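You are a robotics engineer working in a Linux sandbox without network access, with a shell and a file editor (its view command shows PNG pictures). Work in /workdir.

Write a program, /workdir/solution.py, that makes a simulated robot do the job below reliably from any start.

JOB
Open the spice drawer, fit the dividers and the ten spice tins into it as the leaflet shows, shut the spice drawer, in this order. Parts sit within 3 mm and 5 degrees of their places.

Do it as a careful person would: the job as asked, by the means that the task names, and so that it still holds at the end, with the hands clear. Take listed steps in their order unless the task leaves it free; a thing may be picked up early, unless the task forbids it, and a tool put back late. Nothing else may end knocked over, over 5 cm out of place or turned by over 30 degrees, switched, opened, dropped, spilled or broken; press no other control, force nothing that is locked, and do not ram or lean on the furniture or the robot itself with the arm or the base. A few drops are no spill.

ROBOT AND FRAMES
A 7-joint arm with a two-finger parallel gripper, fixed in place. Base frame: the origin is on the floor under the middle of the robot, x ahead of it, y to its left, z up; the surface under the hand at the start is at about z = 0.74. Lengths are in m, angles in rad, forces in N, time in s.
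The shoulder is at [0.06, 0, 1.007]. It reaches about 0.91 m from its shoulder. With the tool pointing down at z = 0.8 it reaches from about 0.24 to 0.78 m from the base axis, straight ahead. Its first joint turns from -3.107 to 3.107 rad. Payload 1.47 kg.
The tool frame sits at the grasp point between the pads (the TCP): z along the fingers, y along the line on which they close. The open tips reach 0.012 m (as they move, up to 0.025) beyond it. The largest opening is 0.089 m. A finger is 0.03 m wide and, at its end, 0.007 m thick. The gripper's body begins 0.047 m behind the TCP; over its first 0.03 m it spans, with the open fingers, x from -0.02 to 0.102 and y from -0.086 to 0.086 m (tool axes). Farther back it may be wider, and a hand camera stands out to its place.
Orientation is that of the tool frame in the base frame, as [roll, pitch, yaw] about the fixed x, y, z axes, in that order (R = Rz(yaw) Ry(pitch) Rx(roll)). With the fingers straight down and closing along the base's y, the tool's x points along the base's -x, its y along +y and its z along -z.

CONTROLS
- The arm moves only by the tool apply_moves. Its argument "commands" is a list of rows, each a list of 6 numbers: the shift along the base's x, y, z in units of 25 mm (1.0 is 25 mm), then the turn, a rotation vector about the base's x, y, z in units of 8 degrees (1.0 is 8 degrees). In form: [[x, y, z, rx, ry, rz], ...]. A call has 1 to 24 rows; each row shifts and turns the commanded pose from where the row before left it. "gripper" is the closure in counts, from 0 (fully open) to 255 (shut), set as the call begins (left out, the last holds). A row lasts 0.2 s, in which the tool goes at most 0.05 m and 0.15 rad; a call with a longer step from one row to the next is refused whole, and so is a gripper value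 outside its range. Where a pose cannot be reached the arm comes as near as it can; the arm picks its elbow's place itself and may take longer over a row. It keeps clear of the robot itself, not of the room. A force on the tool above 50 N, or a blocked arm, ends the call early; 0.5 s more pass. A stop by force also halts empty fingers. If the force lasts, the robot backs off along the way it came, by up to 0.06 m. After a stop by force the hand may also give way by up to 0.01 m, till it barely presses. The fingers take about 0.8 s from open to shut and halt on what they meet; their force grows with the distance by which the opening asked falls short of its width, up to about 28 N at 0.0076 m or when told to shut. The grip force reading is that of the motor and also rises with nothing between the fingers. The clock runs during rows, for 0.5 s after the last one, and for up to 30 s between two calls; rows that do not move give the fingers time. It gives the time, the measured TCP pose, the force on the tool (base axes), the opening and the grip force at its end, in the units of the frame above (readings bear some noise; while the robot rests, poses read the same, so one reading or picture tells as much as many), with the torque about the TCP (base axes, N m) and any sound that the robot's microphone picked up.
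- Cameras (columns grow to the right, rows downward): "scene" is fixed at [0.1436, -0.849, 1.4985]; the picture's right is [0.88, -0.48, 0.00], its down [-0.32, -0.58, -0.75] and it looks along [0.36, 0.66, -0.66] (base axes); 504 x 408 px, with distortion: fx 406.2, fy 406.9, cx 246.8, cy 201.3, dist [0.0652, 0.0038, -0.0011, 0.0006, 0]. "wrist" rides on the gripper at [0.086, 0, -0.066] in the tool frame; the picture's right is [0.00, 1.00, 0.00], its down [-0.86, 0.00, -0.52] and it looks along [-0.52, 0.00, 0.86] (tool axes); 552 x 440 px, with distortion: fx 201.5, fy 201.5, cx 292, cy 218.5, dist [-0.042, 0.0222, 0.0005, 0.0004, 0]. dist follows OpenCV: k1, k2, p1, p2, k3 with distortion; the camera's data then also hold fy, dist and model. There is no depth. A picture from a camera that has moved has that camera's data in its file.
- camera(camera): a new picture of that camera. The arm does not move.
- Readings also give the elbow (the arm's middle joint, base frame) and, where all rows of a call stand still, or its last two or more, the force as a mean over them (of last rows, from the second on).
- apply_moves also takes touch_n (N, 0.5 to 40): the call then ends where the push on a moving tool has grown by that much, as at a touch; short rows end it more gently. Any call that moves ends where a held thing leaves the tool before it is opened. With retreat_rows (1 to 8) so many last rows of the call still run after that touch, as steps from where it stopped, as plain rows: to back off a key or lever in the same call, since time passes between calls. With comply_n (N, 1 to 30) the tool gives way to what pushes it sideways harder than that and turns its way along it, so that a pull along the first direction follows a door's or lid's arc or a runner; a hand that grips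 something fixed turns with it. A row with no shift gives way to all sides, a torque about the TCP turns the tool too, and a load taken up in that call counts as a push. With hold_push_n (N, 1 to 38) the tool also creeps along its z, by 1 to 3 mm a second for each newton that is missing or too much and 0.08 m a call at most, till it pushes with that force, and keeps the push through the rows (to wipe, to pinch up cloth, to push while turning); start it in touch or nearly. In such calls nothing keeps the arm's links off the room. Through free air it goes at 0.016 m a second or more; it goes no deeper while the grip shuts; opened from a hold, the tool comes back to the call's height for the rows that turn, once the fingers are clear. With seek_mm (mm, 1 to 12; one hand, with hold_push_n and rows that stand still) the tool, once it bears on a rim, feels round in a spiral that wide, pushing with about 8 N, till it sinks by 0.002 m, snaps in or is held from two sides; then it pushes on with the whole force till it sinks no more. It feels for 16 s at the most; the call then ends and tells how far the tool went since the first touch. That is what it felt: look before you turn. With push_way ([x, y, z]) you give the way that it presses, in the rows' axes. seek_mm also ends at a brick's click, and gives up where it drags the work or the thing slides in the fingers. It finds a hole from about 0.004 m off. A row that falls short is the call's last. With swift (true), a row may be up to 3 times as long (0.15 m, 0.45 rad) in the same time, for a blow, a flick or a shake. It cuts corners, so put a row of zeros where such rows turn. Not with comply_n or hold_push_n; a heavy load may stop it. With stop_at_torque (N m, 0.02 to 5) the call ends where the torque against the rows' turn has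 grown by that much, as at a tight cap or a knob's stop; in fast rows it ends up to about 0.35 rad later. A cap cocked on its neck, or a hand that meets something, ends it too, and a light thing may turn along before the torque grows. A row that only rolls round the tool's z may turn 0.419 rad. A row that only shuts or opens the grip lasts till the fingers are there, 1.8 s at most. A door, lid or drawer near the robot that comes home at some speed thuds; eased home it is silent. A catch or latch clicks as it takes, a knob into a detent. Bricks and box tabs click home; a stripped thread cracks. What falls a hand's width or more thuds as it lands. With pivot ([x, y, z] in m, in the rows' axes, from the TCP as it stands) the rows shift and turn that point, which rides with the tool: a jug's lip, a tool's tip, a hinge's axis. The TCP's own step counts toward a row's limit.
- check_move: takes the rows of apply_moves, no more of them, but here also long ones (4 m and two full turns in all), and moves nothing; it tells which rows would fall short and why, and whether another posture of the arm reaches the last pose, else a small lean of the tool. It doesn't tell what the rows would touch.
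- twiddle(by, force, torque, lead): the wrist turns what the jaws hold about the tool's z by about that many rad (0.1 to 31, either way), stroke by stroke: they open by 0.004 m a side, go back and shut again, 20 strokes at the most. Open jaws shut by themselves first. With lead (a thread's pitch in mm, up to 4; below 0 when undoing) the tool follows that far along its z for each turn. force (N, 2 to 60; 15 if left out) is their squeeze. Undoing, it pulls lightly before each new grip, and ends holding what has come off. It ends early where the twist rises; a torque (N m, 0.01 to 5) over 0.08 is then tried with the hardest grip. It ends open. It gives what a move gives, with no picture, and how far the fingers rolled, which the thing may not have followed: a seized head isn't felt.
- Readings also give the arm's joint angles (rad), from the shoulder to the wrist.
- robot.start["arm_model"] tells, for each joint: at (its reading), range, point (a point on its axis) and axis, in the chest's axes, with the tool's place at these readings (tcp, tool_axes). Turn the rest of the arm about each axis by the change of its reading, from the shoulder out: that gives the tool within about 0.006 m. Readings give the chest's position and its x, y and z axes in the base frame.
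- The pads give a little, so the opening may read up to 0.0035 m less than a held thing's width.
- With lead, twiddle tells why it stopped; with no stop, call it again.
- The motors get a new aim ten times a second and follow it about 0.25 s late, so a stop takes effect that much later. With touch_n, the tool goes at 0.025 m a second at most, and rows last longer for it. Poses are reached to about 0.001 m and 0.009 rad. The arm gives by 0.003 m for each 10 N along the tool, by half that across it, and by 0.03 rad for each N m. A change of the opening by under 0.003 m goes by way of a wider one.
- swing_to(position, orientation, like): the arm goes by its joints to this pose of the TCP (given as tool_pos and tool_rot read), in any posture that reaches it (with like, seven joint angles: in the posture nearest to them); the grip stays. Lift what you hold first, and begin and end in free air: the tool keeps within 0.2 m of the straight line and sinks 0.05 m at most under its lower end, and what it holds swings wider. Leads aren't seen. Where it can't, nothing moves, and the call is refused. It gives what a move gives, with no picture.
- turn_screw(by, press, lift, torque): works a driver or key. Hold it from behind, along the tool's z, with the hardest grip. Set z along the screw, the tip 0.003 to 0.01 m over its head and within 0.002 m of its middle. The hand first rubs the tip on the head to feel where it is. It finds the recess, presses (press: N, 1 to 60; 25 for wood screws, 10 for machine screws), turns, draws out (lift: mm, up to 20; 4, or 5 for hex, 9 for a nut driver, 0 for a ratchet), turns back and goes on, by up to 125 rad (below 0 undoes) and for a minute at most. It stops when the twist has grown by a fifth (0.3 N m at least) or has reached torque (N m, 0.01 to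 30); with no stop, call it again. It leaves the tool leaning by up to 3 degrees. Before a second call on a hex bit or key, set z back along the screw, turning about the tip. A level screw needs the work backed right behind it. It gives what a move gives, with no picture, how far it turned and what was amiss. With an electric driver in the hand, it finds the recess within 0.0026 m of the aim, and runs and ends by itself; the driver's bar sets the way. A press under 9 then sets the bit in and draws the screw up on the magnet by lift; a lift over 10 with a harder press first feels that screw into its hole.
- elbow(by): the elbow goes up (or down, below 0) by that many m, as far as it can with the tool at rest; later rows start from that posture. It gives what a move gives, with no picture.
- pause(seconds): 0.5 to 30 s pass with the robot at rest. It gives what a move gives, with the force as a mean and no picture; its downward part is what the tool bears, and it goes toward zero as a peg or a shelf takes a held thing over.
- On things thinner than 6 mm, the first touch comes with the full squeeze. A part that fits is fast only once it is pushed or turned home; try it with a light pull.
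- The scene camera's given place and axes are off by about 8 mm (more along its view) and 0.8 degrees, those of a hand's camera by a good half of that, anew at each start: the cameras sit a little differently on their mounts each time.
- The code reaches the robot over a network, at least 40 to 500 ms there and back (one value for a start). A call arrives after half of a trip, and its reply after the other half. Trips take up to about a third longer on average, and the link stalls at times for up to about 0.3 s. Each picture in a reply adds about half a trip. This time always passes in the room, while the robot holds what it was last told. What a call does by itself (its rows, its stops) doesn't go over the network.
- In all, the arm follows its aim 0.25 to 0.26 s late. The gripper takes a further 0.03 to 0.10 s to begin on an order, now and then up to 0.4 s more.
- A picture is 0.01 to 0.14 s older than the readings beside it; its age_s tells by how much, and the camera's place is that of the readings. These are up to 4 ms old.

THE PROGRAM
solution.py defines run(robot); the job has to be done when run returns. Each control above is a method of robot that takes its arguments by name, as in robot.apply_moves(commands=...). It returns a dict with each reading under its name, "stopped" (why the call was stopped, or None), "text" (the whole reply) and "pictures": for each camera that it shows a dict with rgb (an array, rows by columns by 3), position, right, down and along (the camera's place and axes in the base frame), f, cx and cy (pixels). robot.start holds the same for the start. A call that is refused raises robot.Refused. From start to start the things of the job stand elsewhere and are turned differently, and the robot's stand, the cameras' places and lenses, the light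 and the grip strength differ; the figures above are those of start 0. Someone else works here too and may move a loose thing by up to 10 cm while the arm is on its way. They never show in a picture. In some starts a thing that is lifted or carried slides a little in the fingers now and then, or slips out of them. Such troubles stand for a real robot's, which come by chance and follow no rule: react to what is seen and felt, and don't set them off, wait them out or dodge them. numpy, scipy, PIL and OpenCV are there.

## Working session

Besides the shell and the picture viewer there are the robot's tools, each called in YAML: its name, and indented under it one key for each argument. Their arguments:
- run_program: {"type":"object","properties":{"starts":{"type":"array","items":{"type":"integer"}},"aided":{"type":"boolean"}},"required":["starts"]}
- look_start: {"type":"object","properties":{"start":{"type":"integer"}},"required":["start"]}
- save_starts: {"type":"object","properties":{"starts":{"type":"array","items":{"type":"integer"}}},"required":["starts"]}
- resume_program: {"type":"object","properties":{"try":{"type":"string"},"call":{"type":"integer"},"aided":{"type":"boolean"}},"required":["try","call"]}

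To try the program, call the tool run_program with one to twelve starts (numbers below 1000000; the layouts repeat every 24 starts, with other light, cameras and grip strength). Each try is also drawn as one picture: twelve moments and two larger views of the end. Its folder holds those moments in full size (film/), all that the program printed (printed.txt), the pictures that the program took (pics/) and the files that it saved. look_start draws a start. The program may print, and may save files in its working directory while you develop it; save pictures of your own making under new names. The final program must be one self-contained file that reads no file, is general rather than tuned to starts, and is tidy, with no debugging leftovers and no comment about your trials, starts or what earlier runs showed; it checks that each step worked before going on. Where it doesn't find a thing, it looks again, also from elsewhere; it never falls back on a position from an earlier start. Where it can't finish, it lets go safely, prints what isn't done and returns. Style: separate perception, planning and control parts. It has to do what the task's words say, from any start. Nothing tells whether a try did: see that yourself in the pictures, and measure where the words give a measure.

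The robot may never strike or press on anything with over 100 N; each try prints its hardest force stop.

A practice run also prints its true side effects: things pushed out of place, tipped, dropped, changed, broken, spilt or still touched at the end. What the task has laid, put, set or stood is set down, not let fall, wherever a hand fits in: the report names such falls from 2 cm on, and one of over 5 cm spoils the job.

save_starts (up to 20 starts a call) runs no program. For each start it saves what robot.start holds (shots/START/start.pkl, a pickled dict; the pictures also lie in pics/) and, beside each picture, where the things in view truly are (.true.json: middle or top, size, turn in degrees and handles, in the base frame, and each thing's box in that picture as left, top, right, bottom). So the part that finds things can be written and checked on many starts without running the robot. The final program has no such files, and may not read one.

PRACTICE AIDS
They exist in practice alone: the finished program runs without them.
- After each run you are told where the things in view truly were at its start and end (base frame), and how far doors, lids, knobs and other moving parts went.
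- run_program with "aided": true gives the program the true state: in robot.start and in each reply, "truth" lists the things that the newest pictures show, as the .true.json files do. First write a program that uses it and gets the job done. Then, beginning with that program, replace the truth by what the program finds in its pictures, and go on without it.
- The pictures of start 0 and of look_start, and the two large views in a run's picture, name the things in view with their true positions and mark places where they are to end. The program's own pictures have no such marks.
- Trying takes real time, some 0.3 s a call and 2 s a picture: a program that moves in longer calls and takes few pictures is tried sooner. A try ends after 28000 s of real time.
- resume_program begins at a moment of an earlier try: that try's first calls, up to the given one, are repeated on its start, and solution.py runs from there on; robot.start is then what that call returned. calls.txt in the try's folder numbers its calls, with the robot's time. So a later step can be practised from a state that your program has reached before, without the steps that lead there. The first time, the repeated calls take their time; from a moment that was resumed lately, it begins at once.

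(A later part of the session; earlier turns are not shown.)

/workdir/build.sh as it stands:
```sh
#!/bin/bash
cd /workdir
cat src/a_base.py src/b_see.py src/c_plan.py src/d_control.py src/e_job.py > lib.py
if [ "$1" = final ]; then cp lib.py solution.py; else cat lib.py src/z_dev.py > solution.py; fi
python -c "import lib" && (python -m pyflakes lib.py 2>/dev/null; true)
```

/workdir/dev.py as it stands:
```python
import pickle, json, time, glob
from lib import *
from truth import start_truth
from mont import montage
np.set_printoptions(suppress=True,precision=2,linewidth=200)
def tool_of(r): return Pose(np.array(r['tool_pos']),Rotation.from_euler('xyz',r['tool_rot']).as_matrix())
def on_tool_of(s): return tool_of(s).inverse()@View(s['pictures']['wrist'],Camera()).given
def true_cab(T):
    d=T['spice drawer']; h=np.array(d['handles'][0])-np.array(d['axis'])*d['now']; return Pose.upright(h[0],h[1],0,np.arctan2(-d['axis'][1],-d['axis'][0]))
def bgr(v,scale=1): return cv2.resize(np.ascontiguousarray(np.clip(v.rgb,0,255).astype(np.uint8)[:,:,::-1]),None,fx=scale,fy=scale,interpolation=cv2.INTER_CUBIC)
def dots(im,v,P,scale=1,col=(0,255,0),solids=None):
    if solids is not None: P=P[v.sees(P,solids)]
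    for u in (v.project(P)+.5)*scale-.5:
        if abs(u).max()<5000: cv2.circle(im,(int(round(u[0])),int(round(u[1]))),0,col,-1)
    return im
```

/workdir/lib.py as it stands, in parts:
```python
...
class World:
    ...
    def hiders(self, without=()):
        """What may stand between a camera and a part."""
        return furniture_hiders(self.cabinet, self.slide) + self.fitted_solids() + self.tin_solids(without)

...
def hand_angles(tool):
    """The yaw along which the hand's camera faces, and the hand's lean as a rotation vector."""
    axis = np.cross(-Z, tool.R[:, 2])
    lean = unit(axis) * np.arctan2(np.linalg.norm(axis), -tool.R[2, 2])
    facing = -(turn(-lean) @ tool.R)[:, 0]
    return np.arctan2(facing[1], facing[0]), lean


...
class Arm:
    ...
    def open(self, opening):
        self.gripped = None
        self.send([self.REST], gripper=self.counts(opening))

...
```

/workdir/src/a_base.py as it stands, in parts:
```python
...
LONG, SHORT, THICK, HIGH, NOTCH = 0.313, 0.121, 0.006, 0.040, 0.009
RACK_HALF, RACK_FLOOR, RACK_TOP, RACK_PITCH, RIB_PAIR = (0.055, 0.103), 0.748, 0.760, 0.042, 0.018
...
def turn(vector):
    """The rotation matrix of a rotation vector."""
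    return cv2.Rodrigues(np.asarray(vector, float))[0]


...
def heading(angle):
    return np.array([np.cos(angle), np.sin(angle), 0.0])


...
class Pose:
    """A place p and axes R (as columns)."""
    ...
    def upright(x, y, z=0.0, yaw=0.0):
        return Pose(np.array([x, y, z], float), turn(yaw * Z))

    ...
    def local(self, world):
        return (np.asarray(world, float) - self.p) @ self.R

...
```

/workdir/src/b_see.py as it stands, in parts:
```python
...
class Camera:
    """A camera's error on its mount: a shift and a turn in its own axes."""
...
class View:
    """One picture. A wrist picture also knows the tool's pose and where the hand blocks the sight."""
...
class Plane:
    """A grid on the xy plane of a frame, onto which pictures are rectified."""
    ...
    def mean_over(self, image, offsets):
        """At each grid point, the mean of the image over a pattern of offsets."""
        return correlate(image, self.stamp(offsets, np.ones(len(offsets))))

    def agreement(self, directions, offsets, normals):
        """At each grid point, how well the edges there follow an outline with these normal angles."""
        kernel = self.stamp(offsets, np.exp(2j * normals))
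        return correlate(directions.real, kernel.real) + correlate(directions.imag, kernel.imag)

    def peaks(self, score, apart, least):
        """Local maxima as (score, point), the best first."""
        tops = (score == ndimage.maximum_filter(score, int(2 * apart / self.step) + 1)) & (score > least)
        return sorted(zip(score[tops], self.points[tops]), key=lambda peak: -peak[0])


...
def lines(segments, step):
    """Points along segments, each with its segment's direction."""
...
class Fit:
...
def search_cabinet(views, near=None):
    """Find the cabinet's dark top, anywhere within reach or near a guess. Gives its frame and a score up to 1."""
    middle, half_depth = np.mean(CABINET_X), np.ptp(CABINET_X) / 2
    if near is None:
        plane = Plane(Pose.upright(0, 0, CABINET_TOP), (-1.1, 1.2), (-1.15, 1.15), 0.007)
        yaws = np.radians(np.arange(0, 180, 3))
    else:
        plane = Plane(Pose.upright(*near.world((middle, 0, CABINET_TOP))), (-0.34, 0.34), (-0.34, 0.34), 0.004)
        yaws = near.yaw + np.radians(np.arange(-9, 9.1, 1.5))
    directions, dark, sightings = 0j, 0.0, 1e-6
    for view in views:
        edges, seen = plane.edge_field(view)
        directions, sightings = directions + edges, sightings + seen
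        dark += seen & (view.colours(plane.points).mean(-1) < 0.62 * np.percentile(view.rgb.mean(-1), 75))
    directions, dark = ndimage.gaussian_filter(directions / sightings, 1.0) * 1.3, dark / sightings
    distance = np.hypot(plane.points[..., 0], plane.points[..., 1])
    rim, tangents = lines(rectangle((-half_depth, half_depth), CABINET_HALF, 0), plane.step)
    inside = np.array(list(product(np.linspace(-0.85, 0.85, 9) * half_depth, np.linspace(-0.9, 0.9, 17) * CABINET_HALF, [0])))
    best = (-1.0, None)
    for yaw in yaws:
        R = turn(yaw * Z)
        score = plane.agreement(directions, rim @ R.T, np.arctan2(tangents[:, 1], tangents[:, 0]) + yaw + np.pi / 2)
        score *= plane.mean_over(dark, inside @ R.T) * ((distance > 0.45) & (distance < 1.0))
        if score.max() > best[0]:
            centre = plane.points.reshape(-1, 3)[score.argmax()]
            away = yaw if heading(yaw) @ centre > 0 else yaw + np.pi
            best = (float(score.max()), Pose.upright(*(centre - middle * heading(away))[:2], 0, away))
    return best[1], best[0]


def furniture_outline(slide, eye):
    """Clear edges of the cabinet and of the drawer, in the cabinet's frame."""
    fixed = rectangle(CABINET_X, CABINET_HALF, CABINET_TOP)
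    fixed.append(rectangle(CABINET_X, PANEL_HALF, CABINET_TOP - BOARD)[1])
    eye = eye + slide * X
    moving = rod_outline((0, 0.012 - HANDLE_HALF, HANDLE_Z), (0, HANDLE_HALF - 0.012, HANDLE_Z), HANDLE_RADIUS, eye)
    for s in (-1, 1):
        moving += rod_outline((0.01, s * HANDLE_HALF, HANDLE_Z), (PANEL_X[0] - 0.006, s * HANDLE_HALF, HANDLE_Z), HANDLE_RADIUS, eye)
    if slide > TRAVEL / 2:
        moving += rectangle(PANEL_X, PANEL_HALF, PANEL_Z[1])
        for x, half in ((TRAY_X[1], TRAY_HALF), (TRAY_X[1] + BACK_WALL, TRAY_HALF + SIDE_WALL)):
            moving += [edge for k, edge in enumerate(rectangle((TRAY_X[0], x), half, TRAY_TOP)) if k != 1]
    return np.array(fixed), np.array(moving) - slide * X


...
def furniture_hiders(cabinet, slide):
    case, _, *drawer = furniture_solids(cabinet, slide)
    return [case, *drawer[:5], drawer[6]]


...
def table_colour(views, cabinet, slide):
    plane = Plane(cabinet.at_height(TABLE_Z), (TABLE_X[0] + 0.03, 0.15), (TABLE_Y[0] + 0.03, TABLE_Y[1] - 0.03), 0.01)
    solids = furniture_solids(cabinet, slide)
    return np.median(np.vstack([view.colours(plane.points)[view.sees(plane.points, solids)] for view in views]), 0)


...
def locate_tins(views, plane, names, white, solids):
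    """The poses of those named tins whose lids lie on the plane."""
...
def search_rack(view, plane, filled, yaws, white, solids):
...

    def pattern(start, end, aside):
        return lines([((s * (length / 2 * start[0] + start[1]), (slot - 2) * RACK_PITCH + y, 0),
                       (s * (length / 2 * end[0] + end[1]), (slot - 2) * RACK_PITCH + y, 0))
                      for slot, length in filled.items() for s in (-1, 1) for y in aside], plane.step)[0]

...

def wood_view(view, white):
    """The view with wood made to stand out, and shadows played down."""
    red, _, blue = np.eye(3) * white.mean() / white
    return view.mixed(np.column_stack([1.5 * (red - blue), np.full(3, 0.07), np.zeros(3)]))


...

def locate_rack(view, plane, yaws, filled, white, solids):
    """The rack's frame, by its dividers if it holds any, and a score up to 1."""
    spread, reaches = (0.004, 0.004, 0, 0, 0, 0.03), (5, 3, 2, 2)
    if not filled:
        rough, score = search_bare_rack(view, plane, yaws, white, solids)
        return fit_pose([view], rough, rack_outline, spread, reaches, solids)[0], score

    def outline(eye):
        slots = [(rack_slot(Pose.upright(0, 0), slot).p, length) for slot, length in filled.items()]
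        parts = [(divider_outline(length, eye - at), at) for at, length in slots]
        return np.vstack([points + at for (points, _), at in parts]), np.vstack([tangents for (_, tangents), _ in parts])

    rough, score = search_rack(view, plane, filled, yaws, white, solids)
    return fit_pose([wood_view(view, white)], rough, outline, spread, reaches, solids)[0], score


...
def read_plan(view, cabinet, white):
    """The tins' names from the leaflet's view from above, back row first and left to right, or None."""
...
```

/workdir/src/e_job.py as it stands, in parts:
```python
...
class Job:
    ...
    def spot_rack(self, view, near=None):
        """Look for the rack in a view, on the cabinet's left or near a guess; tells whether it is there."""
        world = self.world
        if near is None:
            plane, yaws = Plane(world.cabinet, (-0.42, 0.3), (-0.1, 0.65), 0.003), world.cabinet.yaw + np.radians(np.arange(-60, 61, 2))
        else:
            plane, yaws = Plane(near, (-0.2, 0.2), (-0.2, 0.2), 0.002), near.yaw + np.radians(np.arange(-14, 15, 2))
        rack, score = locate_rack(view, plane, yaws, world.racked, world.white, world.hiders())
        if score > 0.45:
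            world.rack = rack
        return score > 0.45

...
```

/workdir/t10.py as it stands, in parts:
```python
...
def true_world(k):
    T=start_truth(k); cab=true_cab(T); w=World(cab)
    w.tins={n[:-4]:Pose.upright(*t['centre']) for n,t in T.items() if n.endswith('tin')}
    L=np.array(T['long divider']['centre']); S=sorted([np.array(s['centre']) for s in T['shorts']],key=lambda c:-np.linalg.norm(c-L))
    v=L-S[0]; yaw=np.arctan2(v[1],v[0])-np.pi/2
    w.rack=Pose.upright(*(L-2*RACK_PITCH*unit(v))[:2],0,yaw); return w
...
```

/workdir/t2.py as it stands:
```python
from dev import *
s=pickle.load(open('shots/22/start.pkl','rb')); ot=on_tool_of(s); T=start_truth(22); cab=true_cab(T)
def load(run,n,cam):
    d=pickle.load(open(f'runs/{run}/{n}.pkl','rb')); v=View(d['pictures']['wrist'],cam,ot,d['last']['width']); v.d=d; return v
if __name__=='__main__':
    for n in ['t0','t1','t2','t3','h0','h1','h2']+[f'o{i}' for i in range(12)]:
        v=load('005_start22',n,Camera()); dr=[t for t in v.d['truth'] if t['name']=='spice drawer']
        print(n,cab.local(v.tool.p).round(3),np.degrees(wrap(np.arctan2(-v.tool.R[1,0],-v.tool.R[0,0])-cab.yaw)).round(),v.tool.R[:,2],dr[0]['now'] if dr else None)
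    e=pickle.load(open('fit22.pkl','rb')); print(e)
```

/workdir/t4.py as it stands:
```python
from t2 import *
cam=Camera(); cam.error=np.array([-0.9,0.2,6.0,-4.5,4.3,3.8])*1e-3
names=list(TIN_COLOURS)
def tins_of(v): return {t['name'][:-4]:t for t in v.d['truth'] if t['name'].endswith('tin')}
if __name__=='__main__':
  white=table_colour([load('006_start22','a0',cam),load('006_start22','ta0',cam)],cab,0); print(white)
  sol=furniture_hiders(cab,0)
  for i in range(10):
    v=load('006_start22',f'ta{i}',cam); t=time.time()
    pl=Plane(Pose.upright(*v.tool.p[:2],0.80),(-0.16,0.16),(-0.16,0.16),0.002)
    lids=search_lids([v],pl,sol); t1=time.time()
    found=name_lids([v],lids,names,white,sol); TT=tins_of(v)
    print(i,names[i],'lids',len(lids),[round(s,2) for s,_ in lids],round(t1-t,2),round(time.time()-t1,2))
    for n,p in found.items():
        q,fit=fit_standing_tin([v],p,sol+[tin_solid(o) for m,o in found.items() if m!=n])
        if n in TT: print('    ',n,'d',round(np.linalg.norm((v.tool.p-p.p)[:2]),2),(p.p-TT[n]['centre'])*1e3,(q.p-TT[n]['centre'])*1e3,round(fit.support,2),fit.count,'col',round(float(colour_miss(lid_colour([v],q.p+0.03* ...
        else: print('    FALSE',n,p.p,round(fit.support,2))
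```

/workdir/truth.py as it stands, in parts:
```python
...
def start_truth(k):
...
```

```bash
cd /workdir; cat > t11.py <<'E'
from t4 import *
from t10 import true_world
s0=pickle.load(open('shots/0/start.pkl','rb')); ot0=on_tool_of(s0); w0=true_world(0); c0=Camera()
def l0(n):
    d=pickle.load(open(f'runs/003_start0/{n}.pkl','rb')); return View(d['pictures']['wrist'],c0,ot0,d['last']['width'])
white0=table_colour([l0('r0'),l0('t0')],w0.cabinet,0); print(white0)
for n in ['l0','l1','l2','l3','l4','l5','r0','r1','r2']:
    v=l0(n); t=time.time(); r=read_plan(v,w0.cabinet,white0); t1=time.time()
    rk,sc=locate_rack(v,Plane(w0.cabinet,(-0.42,0.3),(-0.1,0.65),0.003),w0.cabinet.yaw+np.radians(np.arange(-60,61,2)),w0.racked,white0,w0.hiders())
    print(n,w0.cabinet.local(v.tool.p),round(np.degrees(hand_angles(v.tool)[0]-w0.cabinet.yaw)),r and [x[:3] for x in r],round(t1-t,1),'rack',w0.rack.local(rk.p)*1e3,round(np.degrees(rk.yaw-w0.rack.yaw),1),round(sc,2),round(time.time()-t1,1))
w=true_world(22); white=np.array([143.88,136.91,132.18])
for i in range(5):
  for n in 'ab':
    v=load('006_start22',f'{n}{i}',cam); t=time.time(); near=w.rack@Pose.upright(0.01,-0.03,0,0.1)
    rk,sc=locate_rack(v,Plane(near,(-0.2,0.2),(-0.2,0.2),0.002),near.yaw+np.radians(np.arange(-14,15,2)),w.racked,white,w.hiders())
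    print(n,i,w.rack.local(rk.p)*1e3,round(np.degrees(rk.yaw-w.rack.yaw),1),round(sc,2),round(time.time()-t,1))
  del w.racked[4-i]
for n in ['d4','end']:
    v=load('006_start22',n,cam); t=time.time()
    rk,sc=locate_rack(v,Plane(near,(-0.2,0.2),(-0.2,0.2),0.002),near.yaw+np.radians(np.arange(-14,15,2)),{},white,w.hiders())
    print(n,w.rack.local(rk.p)*1e3,round(np.degrees(rk.yaw-w.rack.yaw),1),round(sc,2),round(time.time()-t,1))
for i in range(10):
    v=load('006_start22',f'ta{i}',cam); t=time.time(); TT=tins_of(v)
    f=locate_tins([v],Plane(Pose.upright(*v.tool.p[:2],0.80),(-0.15,0.15),(-0.15,0.15),0.0015),names,white,furniture_hiders(cab,0))
    print(names[i],[(n,(p.p-TT[n]['centre'])[:2].round(4)*1e3) if n in TT else n for n,p in f.items()],round(time.time()-t,1))
E
python t11.py
```

```text
[127.94 112.13 101.6 ]
l0 [-0.06  0.4   1.  ] 0 ['pap', 'bas', 'sal', 'sum', 'cur', 'pop', 'tur', 'pep', 'min', 'cin'] 4.3 rack [1.73 5.26 0.  ] -0.5 0.61 1.9
l1 [0.07 0.41 0.98] 0 ['pap', 'bas', 'sal', 'sum', 'cur', 'pop', 'tur', 'pep', 'min', 'cin'] 4.0 rack [203.33 127.46   0.  ] -2.9 0.06 1.8
l2 [0.09 0.29 0.92] 0 ['pap', 'bas', 'sal', 'sum', 'cur', 'pop', 'tur', 'pep', 'min', 'cin'] 4.3 rack [300.97 119.26   0.  ] 46.5 0.06 1.9
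l3 [0.1  0.49 0.92] 0 ['pap', 'bas', 'sal', 'sum', 'cur', 'pop', 'tur', 'pep', 'min', 'cin'] 4.0 rack [185.67 131.19   0.  ] -8.2 0.05 1.7
l4 [0.13 0.31 1.02] 0 ['pap', 'bas', 'sal', 'sum', 'cur', 'pop', 'tur', 'pep', 'min', 'cin'] 3.9 rack [343.18 136.84   0.  ] 10.1 0.03 1.9
l5 [0.13 0.49 1.02] 0 ['pap', 'bas', 'sal', 'sum', 'cur', 'pop', 'tur', 'pep', 'min', 'cin'] 4.3 rack [360.24  82.85   0.  ] -16.9 0.03 1.9
r0 [-0.09  0.35  0.86] -26 None 4.5 rack [ 4.29 -0.08  0.  ] -0.2 0.44 2.0
r1 [-0.16  0.32  0.86] 64 None 4.0 rack [  0.48 -41.34   0.  ] 0.5 0.43 1.8
r2 [-0.15  0.22  0.84] 64 None 3.8 rack [ -6.45 -70.88   0.  ] -1.8 0.26 1.6
a 0 [ 0.33 -0.21  0.  ] -0.3 0.72 0.9
b 0 [-0.03 -0.95  0.  ] -0.3 0.56 0.7
a 1 [ 0.11 -0.6   0.  ] -0.2 0.81 0.8
b 1 [-0.04 -1.    0.  ] -0.2 0.64 0.6
a 2 [ 0.3  -0.47  0.  ] -0.2 0.83 0.8
b 2 [-0.   -0.65  0.  ] -0.3 0.7 0.6
a 3 [ 0.22 -0.79  0.  ] -0.1 0.84 0.8
b 3 [ 0.14 -0.91  0.  ] -0.1 0.64 0.6
a 4 [ 0.26 -0.7   0.  ] -0.1 0.88 0.7
b 4 [-0.11 -0.6   0.  ] -0.1 0.89 0.6
d4 [ 0.86 -0.75  0.  ] -0.0 0.82 0.6
end [ 1.3  -7.28  0.  ] -0.0 0.7 0.5
paprika [('salt', array([ 0.4, -1.1])), ('paprika', array([0.2, 0.8]))] 0.2
basil [('basil', array([ 0.7, -0.5])), ('mint', array([ 0., -0.]))] 0.3
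salt [('turmeric', array([-0.1,  0. ])), ('salt', array([ 0.1, -0.5])), ('cinnamon', array([-0. , -0.6])), ('mint', array([1.2, 0.6])), ('poppy seed', array([ 0.7, -0.2]))] 0.3
sumac [('poppy seed', array([ 0.4, -1. ])), ('sumac', array([-0.6, -0. ])), ('salt', array([ -79.3, -308.7]))] 0.3
curry [] 0.1
poppy seed [('mint', array([ 0.7, -0.1])), ('poppy seed', array([0.6, 0.2]))] 0.2
turmeric [('turmeric', array([ 0.4, -0.2])), ('pepper', array([ 0.8, -0.3]))] 0.2
pepper [('pepper', array([ 0.7, -0.3]))] 0.3
mint [('paprika', array([ 0.5, -0.6])), ('mint', array([0.6, 0.3]))] 0.3
cinnamon [('cinnamon', array([0.7, 0. ]))] 0.2
```

```bash
cd /workdir; python - <<'E'
s=open('src/b_see.py').read()
old=s[s.index("    def pattern(start, end, aside):"):s.index("def wood_view(")]
new='''    def pattern(slots, start, end, aside):
        return lines([((s * (length / 2 * start[0] + start[1]), (slot - 2) * RACK_PITCH + y, 0),
                       (s * (length / 2 * end[0] + end[1]), (slot - 2) * RACK_PITCH + y, 0))
                      for slot, length in slots.items() for s in (-1, 1) for y in aside], plane.step)[0]

    next_slots = {min(filled) - 1: SHORT, max(filled) + 1: SHORT}
    patterns = [(1.0, pattern(filled, (0, 0), (1, 0), (-0.0015, 0.0015))), (-0.4, pattern(filled, (0, 0), (1, 0), (-0.013, 0.013))),
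                (-0.4, pattern(filled, (1, 0.002), (1, 0.022), (0,))), (-0.4, pattern(next_slots, (0, 0), (1, 0), (0,)))]
    return plane.best_pose(yaws, lambda R: sum(weight * plane.mean_over(wood, offsets @ R.T) for weight, offsets in patterns))


'''
s=s.replace(old,new)
old=s[s.index("    best = (-1.0, None)\n    for yaw in yaws:\n        R = turn((yaw - plane.frame.yaw) * Z)\n        score = plane.mean_over(black"):s.index("def locate_rack(")]
s=s.replace(old,'''    return plane.best_pose(yaws, lambda R: plane.mean_over(black, inside @ R.T) - plane.mean_over(black, around @ R.T))


''')
s=s.replace('''    def peaks(self, score, apart, least):''','''    def best_pose(self, yaws, score_turned):
        """The frame on the floor, and its score, at which a pattern turned by R scores best."""
        best = (None, -np.inf)
        for yaw in yaws:
            score = score_turned(turn((yaw - self.frame.yaw) * Z))
            if score.max() > best[1]:
                best = (Pose.upright(*self.points.reshape(-1, 3)[score.argmax()][:2], 0, yaw), float(score.max()))
        return best

    def peaks(self, score, apart, least):''')
old=s[s.index("    best = (-1.0, None)\n    for yaw in yaws:\n        R = turn(yaw * Z)\n        score = plane.agreement"):s.index("def furniture_outline(")]
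s=s.replace(old,'''
    def score_turned(R):
        along = tangents @ R.T
        rimmed = plane.agreement(directions, rim @ R.T, np.arctan2(along[:, 1], along[:, 0]) + np.pi / 2)
        return rimmed * plane.mean_over(dark, inside @ R.T) * ((distance > 0.45) & (distance < 1.0))

    top, score = plane.best_pose(yaws, score_turned)
    away = top.yaw if heading(top.yaw) @ top.p > 0 else top.yaw + np.pi
    return Pose.upright(*(top.p - middle * heading(away)), away), score


''')
open('src/b_see.py','w').write(s)
s=open('src/e_job.py').read()
s=s.replace("score > 0.45","score > 0.4")
open('src/e_job.py','w').write(s)
E
./build.sh; python t11.py | sed -n '2p;8,22p'; python - <<'E'
from dev import *
for k in (0,5,8):
    s=pickle.load(open(f'shots/{k}/start.pkl','rb')); c,sc=search_cabinet([View(s['pictures']['scene'],Camera())]); t=true_cab(start_truth(k)); print(t.local(c.p),np.degrees(c.yaw-t.yaw),sc)
E
```

```text
l0 [-0.06  0.4   1.  ] 0 ['pap', 'bas', 'sal', 'sum', 'cur', 'pop', 'tur', 'pep', 'min', 'cin'] 3.9 rack [1.73 5.26 0.  ] -0.5 0.61 2.4
r0 [-0.09  0.35  0.86] -26 None 3.6 rack [ 4.29 -0.08  0.  ] -0.2 0.44 2.0
r1 [-0.16  0.32  0.86] 64 None 4.0 rack [  0.48 -41.34   0.  ] 0.5 0.43 2.1
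r2 [-0.15  0.22  0.84] 64 None 3.6 rack [ -6.45 -70.88   0.  ] -1.8 0.26 2.0
a 0 [ 0.33 -0.21  0.  ] -0.3 0.72 1.0
b 0 [-0.03 -0.95  0.  ] -0.3 0.56 0.8
a 1 [ 0.11 -0.6   0.  ] -0.2 0.81 0.9
b 1 [-0.04 -1.    0.  ] -0.2 0.64 0.7
a 2 [ 0.3  -0.47  0.  ] -0.2 0.83 1.0
b 2 [-0.   -0.65  0.  ] -0.3 0.7 0.9
a 3 [ 0.22 -0.79  0.  ] -0.1 0.84 0.9
b 3 [ 0.14 -0.91  0.  ] -0.1 0.64 0.8
a 4 [ 0.26 -0.7   0.  ] -0.1 0.88 0.8
b 4 [-0.11 -0.6   0.  ] -0.1 0.89 0.7
d4 [ 0.86 -0.75  0.  ] -0.0 0.82 0.7
end [ 1.3  -7.28  0.  ] -0.0 0.7 0.5
[-0.    0.01  0.  ] -3.000000000000031 0.9320855736732483
[0.   0.02 0.  ] 0.0 1.0255292654037476
[-0.05  0.05  0.  ] 0.0 0.931727409362793
```

run_program:
  starts: [8]
  aided: true

```text
start 8: the program ran to its end; ended at 413 s after 230 calls; force stops 0; side effects: none; picture: runs/007_start8/film.png
truly, at the start (base frame, m): spice drawer middle [0.698, -0.02, 0.781], slid to 0.0 (shut 0.0, open 0.175); long divider middle [0.526, 0.296, 0.768], turned -1.0 degrees; short divider middle [0.526, 0.254, 0.768], turned -1.0 degrees; short divider middle [0.526, 0.212, 0.768], turned -1.0 degrees; short divider middle [0.525, 0.17, 0.768], turned -1.0 degrees; short divider middle [0.525, 0.128, 0.768], turned -1.0 degrees; paprika tin middle [0.692, -0.465, 0.77], turned 115.0 degrees; basil tin middle [0.411, -0.476, 0.77], turned 26.0 degrees; salt tin middle [0.573, -0.526, 0.77], turned -103.0 degrees; sumac tin middle [0.628, -0.295, 0.77], turned 72.0 degrees; curry tin middle [0.558, -0.038, 0.77], turned -56.0 degrees; poppy seed tin middle [0.585, -0.414, 0.77], turned 102.0 degrees; turmeric tin middle [0.541, -0.209, 0.77], turned -34.0 degrees; pepper tin middle [0.428, -0.161, 0.77], turned 107.0 degrees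; mint tin middle [0.543, -0.295, 0.77], turned -71.0 degrees; cinnamon tin middle [0.452, -0.243, 0.77], turned -88.0 degrees
truly, at the end (base frame, m): spice drawer middle [0.526, -0.02, 0.781], slid to 0.1716 (shut 0.0, open 0.175); long divider middle [0.559, -0.019, 0.782], turned -90.0 degrees; short divider middle [0.556, 0.076, 0.812], turned -4.0 degrees; short divider middle [0.546, 0.292, 0.768], turned 0.0 degrees; short divider middle [0.545, 0.25, 0.768], turned 0.0 degrees; short divider middle [0.545, 0.208, 0.768], turned 0.0 degrees; paprika tin middle [0.528, -0.369, 0.77], turned 83.0 degrees; basil tin middle [0.411, -0.476, 0.77], turned 26.0 degrees; salt tin middle [0.527, -0.481, 0.77], turned -103.0 degrees; sumac tin middle [0.628, -0.295, 0.77], turned 72.0 degrees; curry tin middle [0.417, 0.171, 0.77], turned -26.0 degrees; poppy seed tin middle [0.585, -0.414, 0.77], turned 102.0 degrees; turmeric tin middle [0.469, -0.32, 0.77], turned -34.0 degrees; pepper tin middle [0.388, -0.191, 0.77], turned 101.0 degrees; mint tin middle [0.543, -0.295, 0.77], turned -71.0 degrees; cinnamon tin middle [0.438, -0.25, 0.77], turned -123.0 degrees
truly, parts that move: spice drawer slides from 0 (shut) to 175 (open) mm: 0 at the start, 0 to 175 on the way, 171.6 at the end
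Done: look over the table
Done: clear the drawer's way
Done: open the drawer
Stopped, as a divider could not be fitted. Not done: fit the dividers; fit the tins; shut the drawer; put the rack back
calls 230
```

```bash
cd /workdir; grep -v '^ *#' runs/007_start8/dev.txt | cut -c1-260 | head -120
```

```text
> survey  #0
  > find_cabinet  #0
    = search_cabinet P[560.  33.   0.]y0.0 0.93 (2.9s)
    > go_home  #0
    > look_from -0.0200 -0.1400 1.0200 1.5708 #2
    > look_from 0.0000 0.0000 1.0000 3.1416 #4
    > look_from -0.0200 0.1400 1.0200 -1.5708 #6
    = search_cabinet P[600. -19.   0.]y0.0 0.89 (0.3s)
    = calibrate P[606.4 -19.7   0. ]y0.2 slide 0.0 sup 0.94 cam [-1.7 -0.7 -7.  -4.   6.6 -4.2] true [([[0.606, -0.02, 0.798]], 0.0)] (0.9s)
  > read_leaflet  #8
    > look_from -0.0300 0.2900 1.0000 -1.5708 #8
    > spot_rack . #10
      = locate_rack P[525.4 212.3   0. ]y-0.4 0.70 (2.2s)
    < spot_rack True
    = read_plan ['paprika', 'basil', 'salt', 'sumac', 'curry', 'poppy seed', 'turmeric', 'pepper', 'mint', 'cinnamon'] (4.1s)
  > find_tins [paprika,basil,salt,sumac] #10
    > look_from -0.0900 -0.0600 1.0000 3.1416 #10
    > look_from -0.0600 -0.3800 1.0000 2.5000 #12
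    > look_from 0.0600 -0.3600 1.0000 1.5708 #14
    = locate_tins salt err[ 0.4 -0.9  0. ] paprika err[0.9 0.4 0. ] poppy seed err[ 0.8 -0.2  0. ] curry err[-0.4  0.4  0. ] turmeric err[0.4 0.2 0. ] sumac err[0.6 0.1 0. ] mint err[0.2 0.6 0. ] pepper err[ 0.2 -0.1  0. ] basil err[ 1.  -0.8  0. ] cinnamon er
> make_way  #16
  = plan_rack_place P[546.  292.2   0. ]y-0.4 (1.4s)
  = tins_to_move ['pepper', 'curry', 'turmeric', 'salt', 'paprika'] (0.2s)
  > drag_rack P[546.  292.2   0. ]y-0.4 #16
    > spot_rack . P[525.4 212.3   0. ]y-0.4 #18
      = locate_rack P[526.  212.1   0. ]y-0.4 0.61 (0.9s)
    < spot_rack True
    > take P[526.  212.1 777. ]y-0.4 0.0180 0.0290 #18
    < take True
    > spot_rack . P[546.4 292.6   0. ]y-0.4 #26
      = locate_rack P[545.7 292.6   0. ]y-0.3 0.59 (0.9s)
    < spot_rack True
  > park_tin pepper #26
    > take_tin pepper . #26
      > spot_tin pepper 0.1500 #27
        = locate_tins pepper err[-0.2 -0.2  0. ] (0.5s)
      < spot_tin True
      > take P[ 427.8 -161.2  799.2]y-23.6 0.0460 0.0640 #28
      < take True
    < take_tin P[-0.9 -0.5 29.9]y180.0
    > set_tin_down pepper P[ 387.4 -191.2  799.9]y-30.2 P[-0.9 -0.5 29.9]y180.0 0.0020 #32
    < set_tin_down True
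  > park_tin curry #36
    > take_tin curry . #36
      > spot_tin curry 0.1500 #37
        = locate_tins curry err[-0.4 -0.   0. ] (0.4s)
      < spot_tin True
      > take P[557.6 -38.  810.7]y-4.3 0.0460 0.0640 #38
      < take True
    < take_tin P[-0.9  0.1 41. ]y180.0
    > set_tin_down curry P[416.2 170.1 811. ]y25.5 P[-0.9  0.1 41. ]y180.0 0.0020 #42
    < set_tin_down True
  > park_tin turmeric #46
    > take_tin turmeric . #46
      > spot_tin turmeric 0.1500 #47
        = locate_tins turmeric err[-0.2 -0.2  0. ] (0.4s)
      < spot_tin True
      > take P[ 540.8 -209.2  799.2]y-38.4 0.0460 0.0640 #48
      < take True
    < take_tin P[ 0.7 -0.1 29.1]y180.0
    > set_tin_down turmeric P[ 466.8 -320.   799.1]y-38.2 P[ 0.7 -0.1 29.1]y180.0 0.0020 #52
    < set_tin_down True
  > park_tin salt #56
    > take_tin salt . #56
      > spot_tin salt 0.1500 #57
        = locate_tins salt err[0.1 0.1 0. ] (0.3s)
      < spot_tin True
      > take P[ 571.8 -524.5  799. ]y-45.7 0.0460 0.0640 #58
      < take True
    < take_tin P[-3.7  0.2 29.2]y-180.0
    > set_tin_down salt P[ 527.  -478.9  799.4]y-45.7 P[-3.7  0.2 29.2]y-180.0 0.0020 #63
    < set_tin_down True
  > park_tin paprika #67
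    > take_tin paprika . #67
      > spot_tin paprika 0.1500 #68
        = locate_tins paprika err[0.4 0.3 0. ] (0.2s)
      < spot_tin True
      > take P[ 689.3 -462.4  798.5]y-36.3 0.0460 0.0640 #69
      < take True
    < take_tin P[-6.1  0.3 27.7]y-179.9
    > set_tin_down paprika P[ 526.4 -366.5  798.1]y-68.4 P[-6.1  0.3 27.7]y-179.9 0.0020 #73
    < set_tin_down True
  > find_tins [paprika,basil,salt,sumac] #77
    > look_from -0.0900 -0.0600 1.0000 3.1416 #77
    > look_from -0.0600 -0.3800 1.0000 2.5000 #79
    > look_from 0.0600 -0.3600 1.0000 1.5708 #81
    = locate_tins salt err[ 0.5 -0.8  0. ] poppy seed err[ 0.8 -0.1  0. ] sumac err[0.5 0.2 0. ] turmeric err[-0.9 -0.4  0. ] mint err[-0.   0.7  0. ] basil err[ 0.9 -0.7  0. ] pepper err[ 0.4 -0.1  0. ] paprika err[-0.7 -0.5  0. ] curry err[-0.3  0.4  0. ] ci
  = plan_rack_place P[545.7 292.6   0. ]y-0.3 (0.1s)
  = tins_to_move ['cinnamon'] (0.3s)
  > park_tin cinnamon #83
    > take_tin cinnamon . #83
      > spot_tin cinnamon 0.1500 #84
        = locate_tins cinnamon err[-0.8  0.1  0. ] (0.3s)
      < spot_tin True
      > take P[ 442.2 -146.9  799.2]y1.4 0.0460 0.0640 #85
      < take True
    < take_tin P[ 0.2  0.1 30. ]y-180.0
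    > set_tin_down cinnamon P[ 437. -250.  800.]y-33.6 P[ 0.2  0.1 30. ]y-180.0 0.0020 #89
    < set_tin_down True
  > find_tins [paprika,basil,salt,sumac] #93
    > look_from -0.0900 -0.0600 1.0000 3.1416 #93
    > look_from -0.0600 -0.3800 1.0000 2.5000 #95
    > look_from 0.0600 -0.3600 1.0000 1.5708 #97
    = locate_tins salt err[ 0.5 -1.   0. ] poppy seed err[ 0.9 -0.2  0. ] sumac err[0.5 0.  0. ] mint err[0.1 0.5 0. ] turmeric err[-0.8 -0.4  0. ] basil err[ 1.2 -0.6  0. ] pepper err[ 0.4 -0.4  0. ] paprika err[-0.6 -0.6  0. ] curry err[-0.1  0.5  0. ] cinna
  = plan_rack_place P[545.7 292.6   0. ]y-0.3 (0.1s)
  = tins_to_move [] (0.4s)
> open_drawer  #99
  > slide_drawer 0.1750 #99
    > take P[603.  -19.7 805.2]y90.2 0.0140 0.0360 0.0020 #101
    < take True
  > look_from -0.0700 -0.0300 0.9400 -1.5708 #109
  > look_from -0.0900 0.0000 0.9300 3.1416 #111
  > look_from -0.0700 0.0300 0.9400 1.5708 #113
  = calibrate P[606.2 -19.3   0. ]y0.2 slide 175.6 sup 0.94 cam [-1.3 -0.1 -6.4 -3.1  6.  -3.7] true [([[0.431, -0.02, 0.798]], 0.1749)] (1.5s)
> fit_dividers  #115
  > fit_divider 0 #115
    > take_divider 4 #115
      > spot_rack . P[545.7 292.6   0. ]y-0.3 #117
        = locate_rack P[545.5 292.1   0. ]y-0.3 0.69 (0.9s)
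      < spot_rack True
```

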